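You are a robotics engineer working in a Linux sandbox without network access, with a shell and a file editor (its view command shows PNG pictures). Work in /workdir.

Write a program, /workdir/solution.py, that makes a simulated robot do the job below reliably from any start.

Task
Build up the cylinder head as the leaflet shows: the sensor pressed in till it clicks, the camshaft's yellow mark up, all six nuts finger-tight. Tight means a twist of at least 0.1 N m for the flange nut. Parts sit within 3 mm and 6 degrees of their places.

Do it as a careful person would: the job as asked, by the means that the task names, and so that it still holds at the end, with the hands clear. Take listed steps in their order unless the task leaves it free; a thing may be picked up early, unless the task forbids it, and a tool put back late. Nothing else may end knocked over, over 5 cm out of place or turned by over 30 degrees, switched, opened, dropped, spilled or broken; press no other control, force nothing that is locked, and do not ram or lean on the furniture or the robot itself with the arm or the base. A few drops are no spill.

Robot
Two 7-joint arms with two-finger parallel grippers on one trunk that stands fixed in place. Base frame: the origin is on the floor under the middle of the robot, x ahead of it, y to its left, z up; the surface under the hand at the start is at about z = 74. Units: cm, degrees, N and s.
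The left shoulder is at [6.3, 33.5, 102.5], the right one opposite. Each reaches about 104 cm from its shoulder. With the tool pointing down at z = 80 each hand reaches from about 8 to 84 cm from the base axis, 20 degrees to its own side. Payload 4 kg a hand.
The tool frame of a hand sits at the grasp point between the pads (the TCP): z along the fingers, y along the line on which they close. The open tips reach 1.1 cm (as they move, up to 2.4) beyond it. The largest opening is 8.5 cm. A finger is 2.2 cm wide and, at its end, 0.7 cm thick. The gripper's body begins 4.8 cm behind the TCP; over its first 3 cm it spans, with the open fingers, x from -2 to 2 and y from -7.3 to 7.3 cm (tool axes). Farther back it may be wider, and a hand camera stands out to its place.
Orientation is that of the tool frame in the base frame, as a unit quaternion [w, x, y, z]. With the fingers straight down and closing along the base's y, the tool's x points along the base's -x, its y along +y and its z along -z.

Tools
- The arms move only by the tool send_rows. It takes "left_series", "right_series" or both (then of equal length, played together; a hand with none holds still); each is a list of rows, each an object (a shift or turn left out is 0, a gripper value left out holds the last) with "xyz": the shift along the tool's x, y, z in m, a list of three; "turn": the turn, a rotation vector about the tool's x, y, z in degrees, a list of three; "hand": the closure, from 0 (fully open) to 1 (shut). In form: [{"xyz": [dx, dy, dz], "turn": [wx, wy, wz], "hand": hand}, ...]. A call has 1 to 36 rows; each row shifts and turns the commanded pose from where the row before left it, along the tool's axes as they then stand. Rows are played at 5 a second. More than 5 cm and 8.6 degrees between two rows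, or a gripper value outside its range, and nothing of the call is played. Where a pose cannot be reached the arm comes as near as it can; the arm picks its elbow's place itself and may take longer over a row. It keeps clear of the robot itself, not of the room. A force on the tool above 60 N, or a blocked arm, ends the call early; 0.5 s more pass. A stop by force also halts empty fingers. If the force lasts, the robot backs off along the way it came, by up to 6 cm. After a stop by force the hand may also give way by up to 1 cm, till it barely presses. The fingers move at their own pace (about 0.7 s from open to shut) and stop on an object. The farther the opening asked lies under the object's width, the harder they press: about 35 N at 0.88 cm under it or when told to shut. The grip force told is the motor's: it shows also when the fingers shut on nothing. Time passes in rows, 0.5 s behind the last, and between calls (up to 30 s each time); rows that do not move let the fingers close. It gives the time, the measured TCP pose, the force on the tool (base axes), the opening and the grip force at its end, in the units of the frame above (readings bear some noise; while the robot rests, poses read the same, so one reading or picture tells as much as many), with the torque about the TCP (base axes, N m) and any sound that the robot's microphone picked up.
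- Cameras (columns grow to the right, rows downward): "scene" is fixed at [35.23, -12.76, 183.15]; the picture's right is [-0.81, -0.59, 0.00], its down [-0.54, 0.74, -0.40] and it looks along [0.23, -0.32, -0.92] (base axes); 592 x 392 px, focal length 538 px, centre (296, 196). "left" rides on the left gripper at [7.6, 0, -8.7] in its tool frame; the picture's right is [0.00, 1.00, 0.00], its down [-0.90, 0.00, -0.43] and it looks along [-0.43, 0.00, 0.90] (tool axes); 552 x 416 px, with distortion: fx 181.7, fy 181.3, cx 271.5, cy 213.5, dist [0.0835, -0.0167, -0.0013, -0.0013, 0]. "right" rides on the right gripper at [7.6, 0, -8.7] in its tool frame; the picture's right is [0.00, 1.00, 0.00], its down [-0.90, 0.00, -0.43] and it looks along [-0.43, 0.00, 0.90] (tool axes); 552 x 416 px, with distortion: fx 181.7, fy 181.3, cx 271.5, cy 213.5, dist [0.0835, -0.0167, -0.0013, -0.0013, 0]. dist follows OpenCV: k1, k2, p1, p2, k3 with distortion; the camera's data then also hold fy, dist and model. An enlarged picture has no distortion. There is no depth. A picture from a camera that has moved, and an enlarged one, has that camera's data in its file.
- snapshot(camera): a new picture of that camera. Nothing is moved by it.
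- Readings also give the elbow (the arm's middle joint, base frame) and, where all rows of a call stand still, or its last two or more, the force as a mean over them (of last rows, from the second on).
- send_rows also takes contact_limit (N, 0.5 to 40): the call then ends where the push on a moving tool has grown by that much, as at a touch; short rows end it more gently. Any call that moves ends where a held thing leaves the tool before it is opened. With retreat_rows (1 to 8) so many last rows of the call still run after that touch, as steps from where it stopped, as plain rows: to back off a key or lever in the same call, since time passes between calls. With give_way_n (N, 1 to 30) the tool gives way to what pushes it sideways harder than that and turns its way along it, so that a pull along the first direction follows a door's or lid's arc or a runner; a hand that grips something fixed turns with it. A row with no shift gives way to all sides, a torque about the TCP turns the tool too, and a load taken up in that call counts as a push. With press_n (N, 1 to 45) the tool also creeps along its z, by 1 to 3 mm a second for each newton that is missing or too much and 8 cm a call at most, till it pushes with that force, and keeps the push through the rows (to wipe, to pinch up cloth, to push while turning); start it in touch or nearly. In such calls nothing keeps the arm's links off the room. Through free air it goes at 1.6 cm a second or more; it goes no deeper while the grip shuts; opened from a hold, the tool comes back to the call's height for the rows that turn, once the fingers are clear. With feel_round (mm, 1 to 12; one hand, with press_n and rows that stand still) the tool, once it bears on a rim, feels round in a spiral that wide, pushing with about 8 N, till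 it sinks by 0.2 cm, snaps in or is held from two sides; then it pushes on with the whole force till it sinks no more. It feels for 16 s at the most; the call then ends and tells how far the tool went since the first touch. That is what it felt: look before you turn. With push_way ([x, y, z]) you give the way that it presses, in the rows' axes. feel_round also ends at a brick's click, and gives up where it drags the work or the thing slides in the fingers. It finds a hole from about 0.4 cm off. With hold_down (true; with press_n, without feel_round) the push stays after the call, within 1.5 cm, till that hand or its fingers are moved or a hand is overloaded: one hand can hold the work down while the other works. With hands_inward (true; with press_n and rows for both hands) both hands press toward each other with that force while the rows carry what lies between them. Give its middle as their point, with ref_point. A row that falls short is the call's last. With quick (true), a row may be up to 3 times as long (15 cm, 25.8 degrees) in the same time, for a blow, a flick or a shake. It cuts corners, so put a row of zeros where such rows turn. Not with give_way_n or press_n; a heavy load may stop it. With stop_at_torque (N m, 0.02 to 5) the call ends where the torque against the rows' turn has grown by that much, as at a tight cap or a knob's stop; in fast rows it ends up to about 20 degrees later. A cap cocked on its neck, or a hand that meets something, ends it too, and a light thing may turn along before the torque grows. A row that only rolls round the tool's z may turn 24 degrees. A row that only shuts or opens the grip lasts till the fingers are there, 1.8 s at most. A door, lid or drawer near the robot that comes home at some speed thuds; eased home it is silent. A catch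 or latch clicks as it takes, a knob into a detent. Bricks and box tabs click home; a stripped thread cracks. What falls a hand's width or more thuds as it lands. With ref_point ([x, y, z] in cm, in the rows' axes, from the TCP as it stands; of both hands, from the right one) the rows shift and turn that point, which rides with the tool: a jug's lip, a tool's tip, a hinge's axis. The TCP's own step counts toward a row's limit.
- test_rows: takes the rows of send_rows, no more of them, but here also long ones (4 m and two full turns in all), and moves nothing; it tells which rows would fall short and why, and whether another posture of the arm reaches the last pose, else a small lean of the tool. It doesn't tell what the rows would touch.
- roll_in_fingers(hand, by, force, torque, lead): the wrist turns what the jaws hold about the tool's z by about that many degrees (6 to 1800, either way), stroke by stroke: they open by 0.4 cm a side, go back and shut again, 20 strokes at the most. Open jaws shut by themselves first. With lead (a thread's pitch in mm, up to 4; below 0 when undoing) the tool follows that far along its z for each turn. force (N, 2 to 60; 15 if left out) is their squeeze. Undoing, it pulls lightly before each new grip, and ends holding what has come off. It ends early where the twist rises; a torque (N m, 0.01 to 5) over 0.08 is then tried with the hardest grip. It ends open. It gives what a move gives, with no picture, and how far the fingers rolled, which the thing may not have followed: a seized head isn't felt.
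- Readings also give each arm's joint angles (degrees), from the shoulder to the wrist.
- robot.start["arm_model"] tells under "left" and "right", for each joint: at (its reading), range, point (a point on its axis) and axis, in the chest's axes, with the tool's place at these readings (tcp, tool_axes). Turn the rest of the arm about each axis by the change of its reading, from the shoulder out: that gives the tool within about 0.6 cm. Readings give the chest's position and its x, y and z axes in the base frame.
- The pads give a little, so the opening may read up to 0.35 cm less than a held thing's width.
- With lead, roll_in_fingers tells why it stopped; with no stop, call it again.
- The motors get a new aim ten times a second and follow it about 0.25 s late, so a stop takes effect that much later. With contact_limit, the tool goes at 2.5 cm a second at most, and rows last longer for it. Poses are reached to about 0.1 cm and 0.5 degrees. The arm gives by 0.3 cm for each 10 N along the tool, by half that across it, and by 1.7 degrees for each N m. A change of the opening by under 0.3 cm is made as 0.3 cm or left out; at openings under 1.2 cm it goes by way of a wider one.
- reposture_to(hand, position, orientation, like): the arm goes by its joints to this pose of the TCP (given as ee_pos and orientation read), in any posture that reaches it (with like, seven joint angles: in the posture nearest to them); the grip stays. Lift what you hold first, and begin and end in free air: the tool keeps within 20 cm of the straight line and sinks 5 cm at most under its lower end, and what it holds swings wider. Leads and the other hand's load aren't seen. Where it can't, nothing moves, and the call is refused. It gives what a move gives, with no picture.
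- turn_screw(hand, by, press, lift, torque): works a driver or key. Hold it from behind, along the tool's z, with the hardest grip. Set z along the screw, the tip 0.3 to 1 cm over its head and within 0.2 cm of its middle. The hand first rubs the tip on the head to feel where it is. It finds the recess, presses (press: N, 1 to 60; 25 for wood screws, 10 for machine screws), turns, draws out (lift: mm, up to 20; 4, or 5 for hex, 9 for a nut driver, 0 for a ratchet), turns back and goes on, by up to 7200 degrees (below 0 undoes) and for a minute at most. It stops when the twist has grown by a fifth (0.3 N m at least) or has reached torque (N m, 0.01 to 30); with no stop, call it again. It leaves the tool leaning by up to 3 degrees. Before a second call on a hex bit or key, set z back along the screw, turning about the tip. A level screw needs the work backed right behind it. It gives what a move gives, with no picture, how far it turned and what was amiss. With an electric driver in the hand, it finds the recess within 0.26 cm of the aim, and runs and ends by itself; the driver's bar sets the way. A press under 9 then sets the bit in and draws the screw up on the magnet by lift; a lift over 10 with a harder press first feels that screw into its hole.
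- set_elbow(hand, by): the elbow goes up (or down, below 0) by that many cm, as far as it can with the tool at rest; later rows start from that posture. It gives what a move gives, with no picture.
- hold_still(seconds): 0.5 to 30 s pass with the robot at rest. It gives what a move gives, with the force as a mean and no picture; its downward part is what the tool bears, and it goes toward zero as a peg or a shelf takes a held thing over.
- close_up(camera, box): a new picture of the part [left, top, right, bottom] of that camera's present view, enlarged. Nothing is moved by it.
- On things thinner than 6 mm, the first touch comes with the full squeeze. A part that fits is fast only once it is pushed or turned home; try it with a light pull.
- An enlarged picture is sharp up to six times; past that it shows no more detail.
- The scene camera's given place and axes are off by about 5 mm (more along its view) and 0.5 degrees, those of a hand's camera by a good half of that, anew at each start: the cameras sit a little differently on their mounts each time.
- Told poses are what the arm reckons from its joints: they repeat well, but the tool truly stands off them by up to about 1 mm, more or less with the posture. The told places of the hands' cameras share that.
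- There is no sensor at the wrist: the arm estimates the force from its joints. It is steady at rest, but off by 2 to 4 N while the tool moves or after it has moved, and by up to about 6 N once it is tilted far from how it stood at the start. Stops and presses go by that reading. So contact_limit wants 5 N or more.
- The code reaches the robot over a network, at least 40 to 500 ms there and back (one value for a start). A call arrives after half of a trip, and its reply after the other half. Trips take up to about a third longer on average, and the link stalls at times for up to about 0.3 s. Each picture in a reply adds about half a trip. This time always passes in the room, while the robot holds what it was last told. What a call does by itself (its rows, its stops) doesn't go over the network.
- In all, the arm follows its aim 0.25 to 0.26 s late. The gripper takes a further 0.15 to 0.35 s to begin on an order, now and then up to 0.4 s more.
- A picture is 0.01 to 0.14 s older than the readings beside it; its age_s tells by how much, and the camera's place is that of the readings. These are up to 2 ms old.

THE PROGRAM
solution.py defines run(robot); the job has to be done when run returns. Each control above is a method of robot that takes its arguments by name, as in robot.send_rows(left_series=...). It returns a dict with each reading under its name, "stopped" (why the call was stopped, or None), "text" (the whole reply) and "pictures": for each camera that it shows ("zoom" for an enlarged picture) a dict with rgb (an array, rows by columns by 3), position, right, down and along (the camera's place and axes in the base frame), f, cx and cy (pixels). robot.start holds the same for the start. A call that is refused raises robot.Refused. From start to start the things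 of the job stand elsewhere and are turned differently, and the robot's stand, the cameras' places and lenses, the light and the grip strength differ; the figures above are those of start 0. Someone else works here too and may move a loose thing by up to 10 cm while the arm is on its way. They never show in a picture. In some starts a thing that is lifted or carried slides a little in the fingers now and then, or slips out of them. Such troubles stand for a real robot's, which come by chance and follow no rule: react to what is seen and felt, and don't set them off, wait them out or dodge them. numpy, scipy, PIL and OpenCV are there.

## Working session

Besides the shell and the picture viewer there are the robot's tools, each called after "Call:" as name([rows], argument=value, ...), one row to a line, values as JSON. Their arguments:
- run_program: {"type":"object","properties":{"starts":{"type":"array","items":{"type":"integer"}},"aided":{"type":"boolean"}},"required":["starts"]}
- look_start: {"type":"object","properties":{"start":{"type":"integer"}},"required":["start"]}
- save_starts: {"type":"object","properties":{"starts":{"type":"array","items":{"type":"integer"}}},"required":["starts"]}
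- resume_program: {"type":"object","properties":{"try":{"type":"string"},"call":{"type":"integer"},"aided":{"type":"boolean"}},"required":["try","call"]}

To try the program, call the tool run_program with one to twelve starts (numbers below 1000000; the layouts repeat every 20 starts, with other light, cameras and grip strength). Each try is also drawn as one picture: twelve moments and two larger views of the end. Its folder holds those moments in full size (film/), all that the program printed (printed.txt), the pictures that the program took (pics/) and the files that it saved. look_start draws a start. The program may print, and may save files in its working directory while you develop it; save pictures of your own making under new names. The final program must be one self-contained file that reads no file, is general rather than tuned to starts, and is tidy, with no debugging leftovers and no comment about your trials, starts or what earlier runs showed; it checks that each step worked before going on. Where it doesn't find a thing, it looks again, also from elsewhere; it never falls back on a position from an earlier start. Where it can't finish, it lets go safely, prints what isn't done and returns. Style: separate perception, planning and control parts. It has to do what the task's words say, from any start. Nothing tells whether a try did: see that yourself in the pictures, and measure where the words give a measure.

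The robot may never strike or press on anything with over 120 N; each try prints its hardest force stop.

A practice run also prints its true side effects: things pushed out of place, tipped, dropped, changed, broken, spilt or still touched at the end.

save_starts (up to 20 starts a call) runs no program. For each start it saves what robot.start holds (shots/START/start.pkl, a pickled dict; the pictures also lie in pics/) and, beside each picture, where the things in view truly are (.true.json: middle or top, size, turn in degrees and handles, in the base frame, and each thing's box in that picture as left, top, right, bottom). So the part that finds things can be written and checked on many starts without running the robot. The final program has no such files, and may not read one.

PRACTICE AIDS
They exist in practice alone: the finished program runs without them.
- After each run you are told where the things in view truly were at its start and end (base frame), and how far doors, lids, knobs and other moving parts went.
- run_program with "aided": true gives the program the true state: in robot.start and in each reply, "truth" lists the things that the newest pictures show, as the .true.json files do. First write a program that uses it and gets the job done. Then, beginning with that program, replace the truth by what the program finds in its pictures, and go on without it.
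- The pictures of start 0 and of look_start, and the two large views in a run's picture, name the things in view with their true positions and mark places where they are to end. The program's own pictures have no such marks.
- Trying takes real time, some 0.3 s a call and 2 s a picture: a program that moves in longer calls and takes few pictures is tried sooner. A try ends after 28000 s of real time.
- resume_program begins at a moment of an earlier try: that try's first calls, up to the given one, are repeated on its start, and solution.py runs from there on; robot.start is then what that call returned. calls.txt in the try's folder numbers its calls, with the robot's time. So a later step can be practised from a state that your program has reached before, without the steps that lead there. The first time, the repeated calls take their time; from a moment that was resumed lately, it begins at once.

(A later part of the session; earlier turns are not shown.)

```bash
cd /workdir && ls && wc -l src/*.py
```

```text
__pycache__
a1.py
a10.py
a11.py
a12.py
a2.py
a3.py
a4.py
a5.py
a6.py
a7.py
a8.py
a9.py
build.sh
bund.pkl
bund.py
dev0.py
dv.py
ed.py
exp_arm.py
fing.pkl
fitdev.py
fitfing.py
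fithead.py
fithead2.py
fitparts.py
fp2.py
gmm.py
grid.py
head_p.pkl
heads.pkl
heads20.pkl
hook.py
lab.py
leaf.py
lib.py
mont.py
pfit.py
pics
runs
shots
solution.py
src
src_v1
src_v2
start0
stub.py
t1.py
t2.py
t3.py
t4.py
t5.py
tr.py
tri.py
v
   100 src/00_geometry.py
   423 src/10_models.py
    82 src/15_kinds.py
   320 src/20_pictures.py
   296 src/25_scene.py
    46 src/27_checks.py
    94 src/30_reach.py
   272 src/33_holds.py
    65 src/35_routes.py
   109 src/40_arm.py
   398 src/50_job.py
  2205 total
```

```bash
cd /workdir && cat src/00_geometry.py src/10_models.py src/15_kinds.py
```

```text
"""Builds up a cylinder head: lash adjusters, roller followers, sensor, camshaft, caps, nuts.

Units are cm, degrees, N and s. Poses are 4 x 4 matrices.
The file has five parts: geometry, models, perception, planning and control.
"""
from dataclasses import dataclass
from functools import cached_property, lru_cache
from itertools import product

import cv2
import numpy as np
from scipy import fft
from scipy.spatial.transform import Rotation

# ======================================================================================
# Geometry
# ======================================================================================

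X, Y, Z = np.eye(3)


def unit(v):
    v = np.asarray(v, float)
    return v / (np.linalg.norm(v, axis=-1, keepdims=True) + 1e-12)


def pose_of(rotation=np.eye(3), position=(0, 0, 0)):
    pose = np.eye(4)
    pose[:3, :3], pose[:3, 3] = rotation, position
    return pose


def shift(x=0.0, y=0.0, z=0.0):
    return pose_of(position=(x, y, z))


def turn(axis, angle):
    return pose_of(cv2.Rodrigues(unit(axis) * np.radians(angle))[0])


def nudge(step):
    """The pose made of a shift step[:3] and a rotation vector step[3:]."""
    return pose_of(cv2.Rodrigues(np.radians(np.asarray(step[3:], float)))[0], step[:3])


def inverse(pose):
    back = pose[:3, :3].T
    return pose_of(back, -back @ pose[:3, 3])


def carry(pose, points):
    return np.asarray(points, float) @ pose[:3, :3].T + pose[:3, 3]


def moved(pose, offset):
    """The pose shifted by an offset that is given in the outer frame."""
    return pose_of(pose[:3, :3], pose[:3, 3] + offset)


def step_between(a, b):
    """Shift and rotation vector that lead from pose a to pose b, in a's axes."""
    change = inverse(a) @ b
    return np.r_[change[:3, 3], Rotation.from_matrix(change[:3, :3]).as_rotvec(degrees=True)]


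def gap_between(a, b):
    """Distance and angle between two poses."""
    step = step_between(a, b)
    return np.linalg.norm(step[:3]), np.linalg.norm(step[3:])


def angle_between(a, b):
    return np.degrees(np.arccos(np.clip(np.sum(unit(a) * unit(b), -1), -1, 1)))


def angle_about(axis, a, b):
    """The signed angle from a to b, seen along the axis."""
    a, b = a - axis * (a @ axis), b - axis * (b @ axis)
    return np.degrees(np.arctan2(np.linalg.det([a, b, axis]), a @ b))


def aligning(a, b):
    """The smallest rotation that turns direction a into direction b."""
    axis = np.cross(a, b)
    if np.linalg.norm(axis) < 1e-9:
        axis = np.cross(a, X if abs(unit(a)[0]) < 0.9 else Y)
    return turn(axis, angle_between(a, b))


def wrapped(angle, period=360.0):
    return (angle + period / 2) % period - period / 2


def heading(direction):
    return np.degrees(np.arctan2(direction[1], direction[0]))


def pointing_down(position, yaw):
    """The tool pose with the fingers straight down and the camera on the side of yaw."""
    return moved(turn(Z, yaw) @ turn(X, 180), position)


# ======================================================================================
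# Models: the shapes of the parts, the fixtures and the gripper
# ======================================================================================
#
# A body is a set of convex prisms and an outline. Each row of an outline is one sample of
# an edge: its point (3), its tangent (3), the radius of the cylinder whose flank it stands
# for (0 for a sharp edge) and how deep it lies sunk in a hole.

MATERIALS = ("bench", "wood", "plate", "alloy", "steel", "dark", "brass", "blue", "paper")
ROUND = 12
NO_EDGES = np.zeros((0, 8))


def lifted(flat, height, axis):
    """Points of a cross-section, put at a height along one of the axes."""
    flat = np.atleast_2d(np.asarray(flat, float))
    return np.roll(np.c_[np.full(len(flat), float(height)), flat], axis, axis=1)


def polygon(corners, radius, centre=(0, 0), arc=None):
    angles = np.radians(np.linspace(*(arc or (0, 360)), corners, endpoint=bool(arc)))
    return centre + radius * np.c_[np.cos(angles), np.sin(angles)]


def line(a, b, flank=0.0):
    a, b = np.asarray(a, float), np.asarray(b, float)
    count = int(np.ceil(7 * np.linalg.norm(b - a) ** 0.6))
    along = (np.arange(count)[:, None] + 0.5) / count
    return np.c_[a + along * (b - a), np.tile([*unit(b - a), flank, 0.0], (count, 1))]


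def path(*points):
    return np.vstack([line(a, b) for a, b in zip(points, points[1:])])


def loop(section, height, axis=2):
    points = lifted(section, height, axis)
    return path(*points, points[0])


def ring(radius, height, axis=2, centre=(0, 0), arc=(0, 360), sunk=0.0):
    count = int(np.ceil(30 * radius ** 0.6 * (arc[1] - arc[0]) / 360))
    angles = np.radians(arc[0] + (arc[1] - arc[0]) * (np.arange(count) + 0.5) / count)
    spokes = np.c_[np.cos(angles), np.sin(angles)]
    return np.c_[lifted(centre + radius * spokes, height, axis),
                 lifted(spokes[:, ::-1] * [-1, 1], 0, axis), np.tile([0.0, sunk], (count, 1))]


@dataclass
class Body:
    corners: np.ndarray     # prisms x 2 ROUND x 3
    planes: np.ndarray      # prisms x (ROUND + 2) x 4; inside, normal . point + offset < 0
    materials: np.ndarray
    outline: np.ndarray

    def at(self, pose):
        outline = self.outline.copy()
        outline[:, :3] = carry(pose, outline[:, :3])
        outline[:, 3:6] = outline[:, 3:6] @ pose[:3, :3].T
        return Body(carry(pose, self.corners), self.planes @ inverse(pose), self.materials, outline)

    def with_edges(self, *edges):
        return Body(self.corners, self.planes, self.materials, np.vstack([self.outline, *edges]))

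    def plain(self):
        """The same prisms without an outline."""
        return Body(self.corners, self.planes, self.materials, NO_EDGES)

    def only(self, chosen):
        return Body(self.corners[chosen], self.planes[chosen], self.materials[chosen], NO_EDGES)

    @property
    def points(self):
        return self.corners.reshape(-1, 3)

    def skin(self, spacing):
        """Points that cover the prisms' surfaces."""
        def steps(length):
            return np.linspace(0, 1, int(np.ceil(length / spacing)) + 1)

        points = []
        for corners in self.corners:
            low, rise = corners[:ROUND], corners[ROUND] - corners[0]
            rim = np.vstack([a + np.outer(steps(np.linalg.norm(b - a)), b - a) for a, b in zip(low, np.roll(low, -1, 0))])
            spokes = rim - rim.mean(0)
            end = np.vstack([rim - part * spokes for part in steps(np.linalg.norm(spokes, axis=1).min())])
            points += [*(rim + part * rise for part in steps(np.linalg.norm(rise))), end, end + rise]
        points = np.vstack(points)
        points = points[~self.contains(points, -0.05)]
        return points[np.sort(np.unique(np.round(points / spacing * 2), return_index=True, axis=0)[1])]

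    def contains(self, points, margin):
        """Whether each point lies in one of the prisms, or within the margin of one."""
        heights = np.float32(points) @ np.float32(self.planes[..., :3].reshape(-1, 3).T)
        heights = heights.reshape(*heights.shape[:-1], *self.planes.shape[:2]) + np.float32(self.planes[..., 3])
        return heights.max(-1).min(-1) < margin

    def crossings(self, starts, directions, shrink=0.0):
        """How far along each ray it enters and leaves each prism (rays x prisms)."""
        flat = self.planes.reshape(-1, 4).astype(np.float32)
        shape = (-1, *self.planes.shape[:2])
        height = (np.float32(starts) @ flat[:, :3].T + flat[:, 3] + shrink).reshape(shape)
        rate = (np.float32(directions) @ flat[:, :3].T).reshape(shape)
        reach = -height / np.where(np.abs(rate) < 1e-6, np.float32(1e-6), rate)
        enters = rate <= -1e-6
        return np.where(enters, reach, -np.inf).max(2), np.where(enters, np.inf, reach).min(2)


def join(*bodies):
    return Body(*(np.concatenate([getattr(body, name) for body in bodies])
                  for name in ("corners", "planes", "materials", "outline")))


def prism(material, section, low, high, axis=2):
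    """A convex cross-section, drawn out along one of the axes."""
    section = np.asarray(section, float)
    sides = np.roll(section, -1, 0) - section
    normals = unit(sides[:, ::-1] * [1, -1])
    normals *= np.sign(np.sum(normals * (section - section.mean(0)), 1))[:, None]
    order = np.minimum(np.arange(ROUND), len(section) - 1)
    walls = np.c_[lifted(normals, 0, axis), -np.sum(normals * section, 1)][order]
    planes = np.vstack([walls, [*np.eye(3)[axis], -high], [*-np.eye(3)[axis], low]])
    ends = lifted(section, low, axis), lifted(section, high, axis)
    outline = np.vstack([loop(section, low, axis), loop(section, high, axis), *map(line, *ends)])
    return Body(np.vstack([end[order] for end in ends])[None], planes[None],
                np.array([MATERIALS.index(material)]), outline)


def rectangle(a, b):
    return [(a[0], b[0]), (a[1], b[0]), (a[1], b[1]), (a[0], b[1])]


def box(material, x, y, z):
    return prism(material, rectangle(x, y), *z)


def cylinder(material, radius, low, high, axis=2, centre=(0, 0)):
    ends = lifted(centre, low, axis)[0], lifted(centre, high, axis)[0]
    return prism(material, polygon(ROUND, radius, centre), low, high, axis).plain().with_edges(
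        ring(radius, low, axis, centre), ring(radius, high, axis, centre),
        line(*ends, radius), line(*ends, -radius))


def bar(material, a, b, radius, across):
    """A link with blunt ends from a to b in the y-z plane."""
    along = unit(np.subtract(b, a)) * radius
    side = along[::-1] * [1, -1]
    section = [a + side, b + side, b + along + side / 2, b + along - side / 2,
               b - side, a - side, a - along - side / 2, a - along + side / 2]
    return prism(material, section, -across, across, 0).plain()


def socket(radius, top, centre=(0, 0)):
    """The dark mouth of a hole."""
    return cylinder("dark", radius, top - 0.01, top, centre=centre).plain().with_edges(
        ring(radius, top, centre=centre))


def both(half):
    return -half, half


# --- The head. Its x runs along the camshaft, its y to the back; z is zero on the bench.

VALVE_X = (-7.0, -3.5, 3.5, 7.0)
TOWER_X = (-10.5, 0.0, 10.5)
BORE_Y, STUD_Y = -2.2, 2.4
BOSS = (8.8, 4.6)
PLATE_TOP, DECK, RAIL_TOP, BOSS_TOP, CAM_AXIS, STUD_TOP = 0.8, 6.2, 7.2, 8.4, 11.3, 14.25
REST_AXIS = 4.1


def head_body():
    pieces = [box("plate", both(15.9), both(7.2), (0, PLATE_TOP)),
              box("alloy", both(12.4), both(6.0), (PLATE_TOP, DECK)).plain(),
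              box("alloy", both(9.35), (-3.2, -1.2), (DECK, RAIL_TOP)),
              cylinder("alloy", 1.0, DECK, BOSS_TOP, centre=BOSS)]
    edges = [loop(rectangle(both(12.4), both(6.0)), 7.0), ring(0.72, BOSS_TOP, centre=BOSS),
             loop(rectangle(both(11.8), both(5.4)), 7.0)]
    for side in (-1, 1):
        pieces += [box("alloy", both(12.4), sorted((5.4 * side, 6.0 * side)), (DECK, 7.0)).plain(),
                   box("alloy", sorted((11.8 * side, 12.4 * side)), both(6.0), (DECK, 7.0)).plain()]
        pieces += [cylinder("alloy", 0.8, PLATE_TOP, 1.5, centre=(x, 5.8 * side)).plain()
                   for x in both(14.3)]
    for x in (-7.9, -2.6, 2.6, 7.9):
        pieces.append(cylinder("dark", 0.4, -7.3, -6.0, 1, (3.45, x)).plain())
    for x in VALVE_X:
        valve = (x, -BORE_Y)
        pieces += [cylinder("dark", 1.15, DECK, 7.7, centre=valve).plain(),
                   cylinder("alloy", 1.25, 7.7, 7.9, centre=valve).plain(),
                   cylinder("alloy", 0.3, 7.9, 8.55, centre=valve).plain()]
        edges += [ring(1.25, 7.9, centre=valve), ring(0.3, 8.55, centre=valve),
                  ring(0.74, RAIL_TOP, centre=(x, BORE_Y)),
                  ring(0.62, RAIL_TOP - 0.2, centre=(x, BORE_Y), sunk=0.4)]
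    for x in TOWER_X:
        faces = (x - 0.9, x + 0.9)
        pieces.append(box("alloy", faces, both(3.27), (DECK, CAM_AXIS - 1.225)).plain())
        edges += [ring(1.225, face, 0, (0, CAM_AXIS), arc=(180, 360)) for face in faces]
        for side in (-1, 1):
            post = sorted((1.225 * side, 3.27 * side))
            pieces += [box("alloy", faces, post, (CAM_AXIS - 1.225, CAM_AXIS)).plain(),
                       cylinder("dark", 0.4, CAM_AXIS, STUD_TOP, centre=(x, STUD_Y * side))]
            edges += [loop(rectangle(faces, post), CAM_AXIS)]
            edges += [line((face, 3.27 * side, DECK), (face, 3.27 * side, CAM_AXIS)) for face in faces]
    return join(*pieces).with_edges(*edges)


def rest_body():
    pieces = [box("wood", both(11.75), both(2.6), (0, 0.65))]
    for x in (-10.5, 10.5):
        for side in (-1, 1):
            jaw = np.array([(0, 0.65), (2.6, 0.65), (2.6, 4.4), (2.0, 4.4), (0, 2.4)]) * (side, 1)
            pieces.append(prism("wood", jaw, x - 0.7, x + 0.7, 0).plain().with_edges(
                *(path(*lifted(jaw[1:], face, 0)) for face in (x - 0.7, x + 0.7)),
                *map(line, lifted(jaw[2:4], x - 0.7, 0), lifted(jaw[2:4], x + 0.7, 0))))
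    return join(*pieces)


def tray_body():
    return join(box("wood", both(8.5), both(7.0), (0, 0.85)), box("wood", both(8.0), (3.3, 6.3), (0.85, 2.2)),
                *(socket(0.655, 2.2, (x, 4.8)) for x in (-6, -2, 2, 6)))


def block_body():
    return join(box("wood", both(2.2), both(2.2), (0, 2.1)), socket(0.76, 2.1))


def leaflet_body():
    return box("paper", both(21.0), (0, 0.4), (0.7, 30.4)).at(turn(X, -30))


# --- The parts, each upright as it sits in the head.

def adjuster_body():
    return join(cylinder("steel", 0.6, 0.1, 1.18), cylinder("dark", 0.6, 1.18, 1.475).plain(),
                cylinder("steel", 0.6, 1.475, 2.9), cylinder("steel", 0.45, 2.9, 3.41),
                cylinder("steel", 0.29, 3.41, 3.6).plain()).with_edges(ring(0.29, 3.6))


def follower_body():
    cheek = [(-1.32, 0), (2.93, 0), (2.93, 0.79), (0.88, 1.37), (-1.32, 1.37)]
    pieces = [box("dark", both(0.7), (-2.93, -1.32), (0, 0.88)).plain(),
              box("dark", both(0.5), (1.2, 2.85), (0.3, 0.72)).plain(),
              cylinder("alloy", 0.84, -0.46, 0.46, 0, (0, 0.885)),
              cylinder("brass", 0.6, 0.88, 1.2, centre=(0, -2.15)).plain(),
              cylinder("brass", 0.38, 1.2, 1.45, centre=(0, -2.15)).plain()]
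    edges = [ring(0.6, 1.0, centre=(0, -2.15)), line((-0.5, 1.2, 0.72), (0.5, 1.2, 0.72))]
    edges += [line((-0.7, y, z), (0.7, y, z)) for y, z in ((-2.93, 0), (-2.93, 0.88), (2.9, 0.75))]
    for side in (-1, 1):
        pieces.append(prism("dark", cheek, *sorted((0.5 * side, 0.7 * side)), 0).plain())
        edges += [loop([(-2.93, 0), *cheek[1:], (-1.32, 0.88), (-2.93, 0.88)], 0.7 * side, 0),
                  path(*lifted(cheek[2:], 0.5 * side, 0)), ring(0.3, 0.7 * side, 0, (0, 0.885))]
    return join(*pieces).with_edges(*edges)


def sensor_body():
    return join(cylinder("dark", 0.69, -1.45, 0), cylinder("dark", 0.936, 0, 2.48),
                cylinder("blue", 0.643, 2.48, 3.56), cylinder("dark", 0.555, -1.62, -1.45).plain()
                ).with_edges(ring(0.555, -1.62), ring(0.69, -0.56), ring(0.69, -0.77))


LOBE_BASE, LOBE_NOSE, LOBE_THROW, LOBE_HALF_WIDTH = 1.295, 0.975, 0.91, 0.555
LOBE_ANGLES = (29, 145, 170, 5)


def lobe_body(x):
    """A cam whose nose points along y."""
    flank = np.degrees(np.arccos((LOBE_BASE - LOBE_NOSE) / LOBE_THROW))
    arcs = ((LOBE_NOSE, (LOBE_THROW, 0), both(flank)), (LOBE_BASE, (0, 0), (flank, 360 - flank)))
    section = np.vstack([polygon(count, radius, centre, arc) for count, (radius, centre, arc) in zip((4, 8), arcs)])
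    faces = x - LOBE_HALF_WIDTH, x + LOBE_HALF_WIDTH
    edges = [line(*lifted(section[ends], face, 0)) for face in faces for ends in ([3, 4], [-1, 0])]
    for radius, centre, arc in arcs:
        edges += [ring(radius, face, 0, centre, arc) for face in faces]
        edges += [line((faces[0], *centre), (faces[1], *centre), side) for side in both(radius)]
    return prism("alloy", section, *faces, 0).plain().with_edges(*edges)


def camshaft_body():
    pieces = [cylinder("dark", 3.15, -13.85, -13.44, 0).plain(),
              cylinder("alloy", 0.9, -14.4, -13.85, 0).plain(),
              box("brass", (-14.02, -13.42), both(0.41), (1.7, 3.28))]
    bands = [(x - 0.98, x + 0.98, 1.2) for x in TOWER_X] + [(-1.39, -1.17, 1.55), (1.17, 1.39, 1.55)]
    pieces += [cylinder("alloy", radius, low, high, 0) for low, high, radius in bands]
    pieces += [lobe_body(x).at(turn(X, angle)) for x, angle in zip(VALVE_X, LOBE_ANGLES)]
    ends = [-13.44, 11.96, *np.ravel(np.array(bands)[:, :2]), *np.add.outer(VALVE_X, both(LOBE_HALF_WIDTH)).flat]
    pieces += [cylinder("dark", 0.94, low, high, 0) for low, high in np.sort(ends).reshape(-1, 2) if high - low > 0.3]
    return join(*pieces)


def cap_body():
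    pieces = [box("alloy", both(0.885), span, (low, 1.8)).plain()
              for span, low in (((-3.265, -1.1), 0), (both(1.1), 1.1), ((1.1, 3.265), 0))]
    edges = [loop(rectangle(both(0.885), both(3.265)), 1.8)]
    for side in (-1, 1):
        foot = lifted(rectangle(both(0.885), (1.225 * side, 3.265 * side)), 0, 2)
        edges += [path(*foot, foot[0]), *(line(corner, corner + 1.8 * Z) for corner in foot[2:]),
                  ring(1.225, 0.885 * side, 0, arc=(0, 180), sunk=0.3),
                  *(ring(0.45, z, centre=(0, STUD_Y * side)) for z in (0, 1.8))]
    return join(*pieces).with_edges(*edges)


def nut_body():
    flats, top = polygon(6, 0.74), polygon(6, 0.705)
    return join(cylinder("brass", 0.845, 0, 0.19), prism("brass", top, 0.19, 1.1).plain()).with_edges(
        loop(flats, 0.19), *map(line, lifted(flats, 0.19, 2), lifted(flats, 1.05, 2)), loop(top, 1.1),
        ring(0.43, 0), ring(0.46, 1.1))


# --- The gripper, in the tool frame.

FULL_OPENING = 8.52
PAD_LENGTH, PAD_HALF_WIDTH = 3.75, 1.1
CAMERA_MOUNT = shift(7.66, 0, -8.7) @ turn(Y, -25.48) @ turn(Z, 90)


def fingertip(opening):
    """How far the fingertips reach beyond the TCP."""
    return np.sqrt(5.73 ** 2 - (opening / 2 - 0.55) ** 2) - 3.275


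def fingers(opening):
    half, tip = opening / 2, fingertip(opening)
    knuckle = np.array([half + 2.5, tip - 5.05])
    driver = np.array([5.7, -6.55]) + np.array([0.5, -2.15]) * opening / FULL_OPENING
    finger = join(
        box("dark", both(PAD_HALF_WIDTH), (half, half + 0.7), (tip - PAD_LENGTH, tip)),
        prism("dark", [(half + 0.7, tip - 0.65), (half + 1.3, tip - 0.95),
                       (half + 1.4, tip - 4.4), (half + 0.7, tip - 4.4)], -0.7, 0.7, 0),
        bar("dark", np.array([half + 0.75, tip - 4.4]), knuckle, 0.6, 1.4),
        bar("dark", knuckle, driver, 0.6, 1.4),
        bar("dark", driver, np.array([3.05, -9.0]), 0.6, 1.4),
        bar("dark", np.array([1.3, -7.7]), np.array([half + 0.75, tip - 4.4]), 0.6, 1.9))
    return join(finger, finger.at(turn(Z, 180)))


PALM = join(box("dark", both(1.1), both(1.55), (-5.7, -4.8)), box("dark", both(2.0), both(2.6), (-7.3, -5.65)))
WRIST = join(box("dark", both(3.0), both(3.8), (-10.0, -7.3)), cylinder("dark", 3.9, -14.0, -10.0),
             box("dark", (-5.4, -2.9), both(1.5), (-11.9, -8.3)),
             box("dark", (3.0, 9.8), both(1.3), (-11.5, -8.3)),
             box("dark", (0, 8.0), both(4.7), (-16.7, -13.8)), cylinder("dark", 4.4, -24.0, -14.0),
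             cylinder("dark", 6.0, -37.0, -24.0))


def gripper_marks():
    """The edges of the wide open gripper that its own camera sees."""
    half = np.vstack([
        line((1.1, 4.929, -2.5), (1.1, 4.929, 0.5)), line((1.1, 4.415, -2.5), (1.1, 4.415, 0.5)),
        line((1.1, 4.48, 0.785), (1.1, 4.86, 0.785)), line((1.1, 4.48, -2.631), (1.1, 4.86, -2.631)),
        line((-1.1, 4.272, -2.4), (-1.1, 4.272, 0.5)), line((-0.7, 4.272, 1.126), (0.7, 4.272, 1.126)),
        path((1.052, 0, -5.062), (1.052, 0.786, -4.851), (1.052, 1.533, -4.851), (1.052, 1.533, -5.1)),
        ring(0.117, 1.716, 0, (3.07, -5.671))])
    return PALM.only([]).with_edges(half, half * [1, -1, 1, 1, -1, 1, 1, 1])


class Relief:
    """The heights of the tops of things, on a level grid whose corner is the frame."""

    def __init__(self, frame, cell, heights):
        self.frame, self.cell, self.heights = frame, cell, heights
        self.to_cells = np.float32(inverse(frame)[:2] / cell)
        self.widenings = {}

    def cells(self, points):
        return np.float32(points) @ self.to_cells[:, :3].T + self.to_cells[:, 3]

    def points(self, cells):
        return carry(self.frame, lifted(np.multiply(cells, self.cell), 0, 2))

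    def raised_by(self, *bodies):
        heights = self.heights.copy()
        for body in bodies:
            cells = self.cells(body.corners)
            lows = np.maximum(np.int32(cells.min(1)), 0)
            highs = np.minimum(np.int32(cells.max(1)) + 2, heights.shape[::-1])
            for index in np.flatnonzero(np.all(highs > lows, 1)):
                area = tuple(slice(low, high) for low, high in zip(lows[index], highs[index]))[::-1]
                starts = self.points(np.mgrid[area][::-1].reshape(2, -1).T) * [1, 1, 0]
                enter, leave = body.only([index]).crossings(starts, [Z], -0.03)
                tops = np.where(leave > enter, leave - 0.03, 0).reshape(heights[area].shape)
                heights[area] = np.maximum(heights[area], tops)
        return Relief(self.frame, self.cell, heights)

    def hollowed(self, body):
        """The relief without what reaches up into the body from below."""
        covered = Relief(self.frame, self.cell, 0 * self.heights).raised_by(body).heights > 0
        return Relief(self.frame, self.cell, np.minimum(
            self.heights, np.where(covered, body.points[:, 2].min(), np.inf), dtype=np.float32))

    def around(self, point, half):
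        """The square part that reaches that far from the point."""
        corner, size = np.round(self.cells(point) - half / self.cell), int(2 * half / self.cell)
        heights = cv2.warpAffine(self.heights, np.c_[np.eye(2), -corner], (size, size),
                                 flags=cv2.INTER_NEAREST, borderMode=cv2.BORDER_REPLICATE)
        return Relief(self.frame @ shift(*corner * self.cell), self.cell, heights)

    def coarser(self, factor):
        heights = cv2.dilate(self.heights, np.ones((factor | 1,) * 2, np.uint8))
        return Relief(self.frame, self.cell * factor, heights[::factor, ::factor].copy())

    def widened(self, margin):
        if margin not in self.widenings:
            change = cv2.dilate if margin > 0 else cv2.erode
            self.widenings[margin] = Relief(self.frame, self.cell, change(self.heights, disc(abs(margin) / self.cell)))
        return self.widenings[margin]

    def clearance(self, poses, points):
        """For each pose, how far the lowest of the points that it carries stays above the tops."""
        points = np.float32(np.c_[points, np.ones(len(points))].T)
        least = [np.zeros(0)]
        for start in range(0, len(poses), 200):
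            some = np.float32(poses[start:start + 200])
            columns, rows = ((axis @ some) @ points for axis in self.to_cells)
            tops = cv2.remap(self.heights, columns, rows, cv2.INTER_NEAREST, borderMode=cv2.BORDER_REPLICATE)
            least.append((some[:, 2] @ points - tops).min(1))
        return np.concatenate(least)


def disc(radius):
    size = 2 * int(round(radius)) + 1
    return cv2.getStructuringElement(cv2.MORPH_ELLIPSE, (size, size))


# --- What the program knows about each kind of thing.

@dataclass
class Pinch:
    """Two opposite faces of a part. The frame lies midway, with its y across them."""
    frame: np.ndarray
    width: float
    half: tuple             # how far the faces reach along the frame's x and z
    sweep: float = 360.0    # the leans about its y that differ from each other


@dataclass(eq=False)
class Kind:
    name: str
    body: Body
    middle: tuple           # centre of mass
    turns: int              # into how many equal steps a turn about its z leaves it alike
    rests: list             # the ways in which it can lie on a flat top, each with its like turns
    pinches: tuple = ()
    play: float = 0.7       # how far the fingers have to open to be free of it

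    @cached_property
    def skin(self):
        return self.body.skin(0.5)

    @cached_property
    def radius(self):
        return np.linalg.norm(self.skin - self.middle, axis=1).max()

    def laid(self, rest, yaw, spot):
        """Its pose when it lies in that way, with its middle over the spot."""
        pose = turn(Z, yaw) @ rest @ shift(*-np.array(self.middle))
        return moved(pose, np.add(spot, [0, 0, -carry(pose, self.body.points)[:, 2].min()]))


UPRIGHT, OVERTURNED, ON_SIDE, ENDWAYS = np.eye(4), turn(Y, 180), turn(Y, 90), turn(X, 90)
ANY_TURN = 16

ADJUSTER = Kind("lash adjuster", adjuster_body(), (0, 0, 1.7), ANY_TURN,
                [(UPRIGHT, ANY_TURN), (ON_SIDE, 1)],
                [Pinch(shift(z=1.5), 1.2, (0, 1.35), 181), Pinch(shift(z=1.85) @ ENDWAYS, 3.5, (0.2, 0.2), 20)])
FOLLOWER = Kind("roller follower", follower_body(), (0, -0.1, 0.65), 1,
                [(UPRIGHT, 1), (ON_SIDE, 1), (turn(Y, -90), 1), (OVERTURNED @ turn(X, -7), 1)],
                [Pinch(shift(z=0.6) @ turn(Z, 90), 1.4, (2.9, 0.6)), Pinch(shift(z=0.4), 5.86, (0.7, 0.4)),
                 Pinch(shift(z=0.86) @ ENDWAYS, 1.72, (0.46, 0))])
SENSOR = Kind("sensor", sensor_body(), (0, 0, 1.0), ANY_TURN,
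              [(UPRIGHT, ANY_TURN), (ON_SIDE, 1)],
              [Pinch(shift(z=1.25), 1.87, (0, 1.2), 181), Pinch(shift(z=0.97) @ ENDWAYS, 5.18, (0.4, 0.4), 20)])
CAMSHAFT = Kind("camshaft", camshaft_body(), (-2.5, 0, 0), 1, [(UPRIGHT, 1)], play=2.0)
CAP = Kind("bearing cap", cap_body(), (0, 0, 1.0), 2, [(UPRIGHT, 2), (ON_SIDE, 1), (OVERTURNED, 2)],
           [Pinch(shift(z=0.9) @ turn(Z, 90), 1.8, (3.3, 0.9), 181), Pinch(shift(z=0.9), 6.6, (0.9, 0.9), 181)])
NUT = Kind("flange nut", nut_body(), (0, 0, 0.5), 6, [(UPRIGHT, 6), (OVERTURNED, 6), (turn(X, -101), 1)],
           [Pinch(shift(z=0.65), 1.3, (0.35, 0.45), 181), Pinch(shift(z=0.1) @ turn(Z, 90), 1.69, (0.1, 0.1), 181)])
SMALL_KINDS = (ADJUSTER, FOLLOWER, SENSOR, CAP, NUT)

HEAD = Kind("cylinder head", head_body(), (0, 0, 0), 1, [(UPRIGHT, 1)])
LEAFLET = Kind("leaflet", leaflet_body(), (0, 0, 0), 1, [(UPRIGHT, 1)])
TRAY = Kind("tray", tray_body(), (0, 0, 0), 1, [(UPRIGHT, 1)])
REST = Kind("camshaft rest", rest_body(), (0, 0, 0), 2, [(UPRIGHT, 2)])
BLOCK = Kind("block", block_body(), (0, 0, 0), 4, [(UPRIGHT, 4)])
WOODEN_KINDS = (TRAY, REST, BLOCK)


@dataclass(eq=False)
class Thing:
    kind: Kind
    pose: np.ndarray
    support: float = 1.0    # the share of its outline that the last picture bore out

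    @property
    def body(self):
        return self.kind.body.at(self.pose)

    @property
    def middle(self):
        return carry(self.pose, self.kind.middle)

    @property
    def skin(self):
        return carry(self.pose, self.kind.skin)
```

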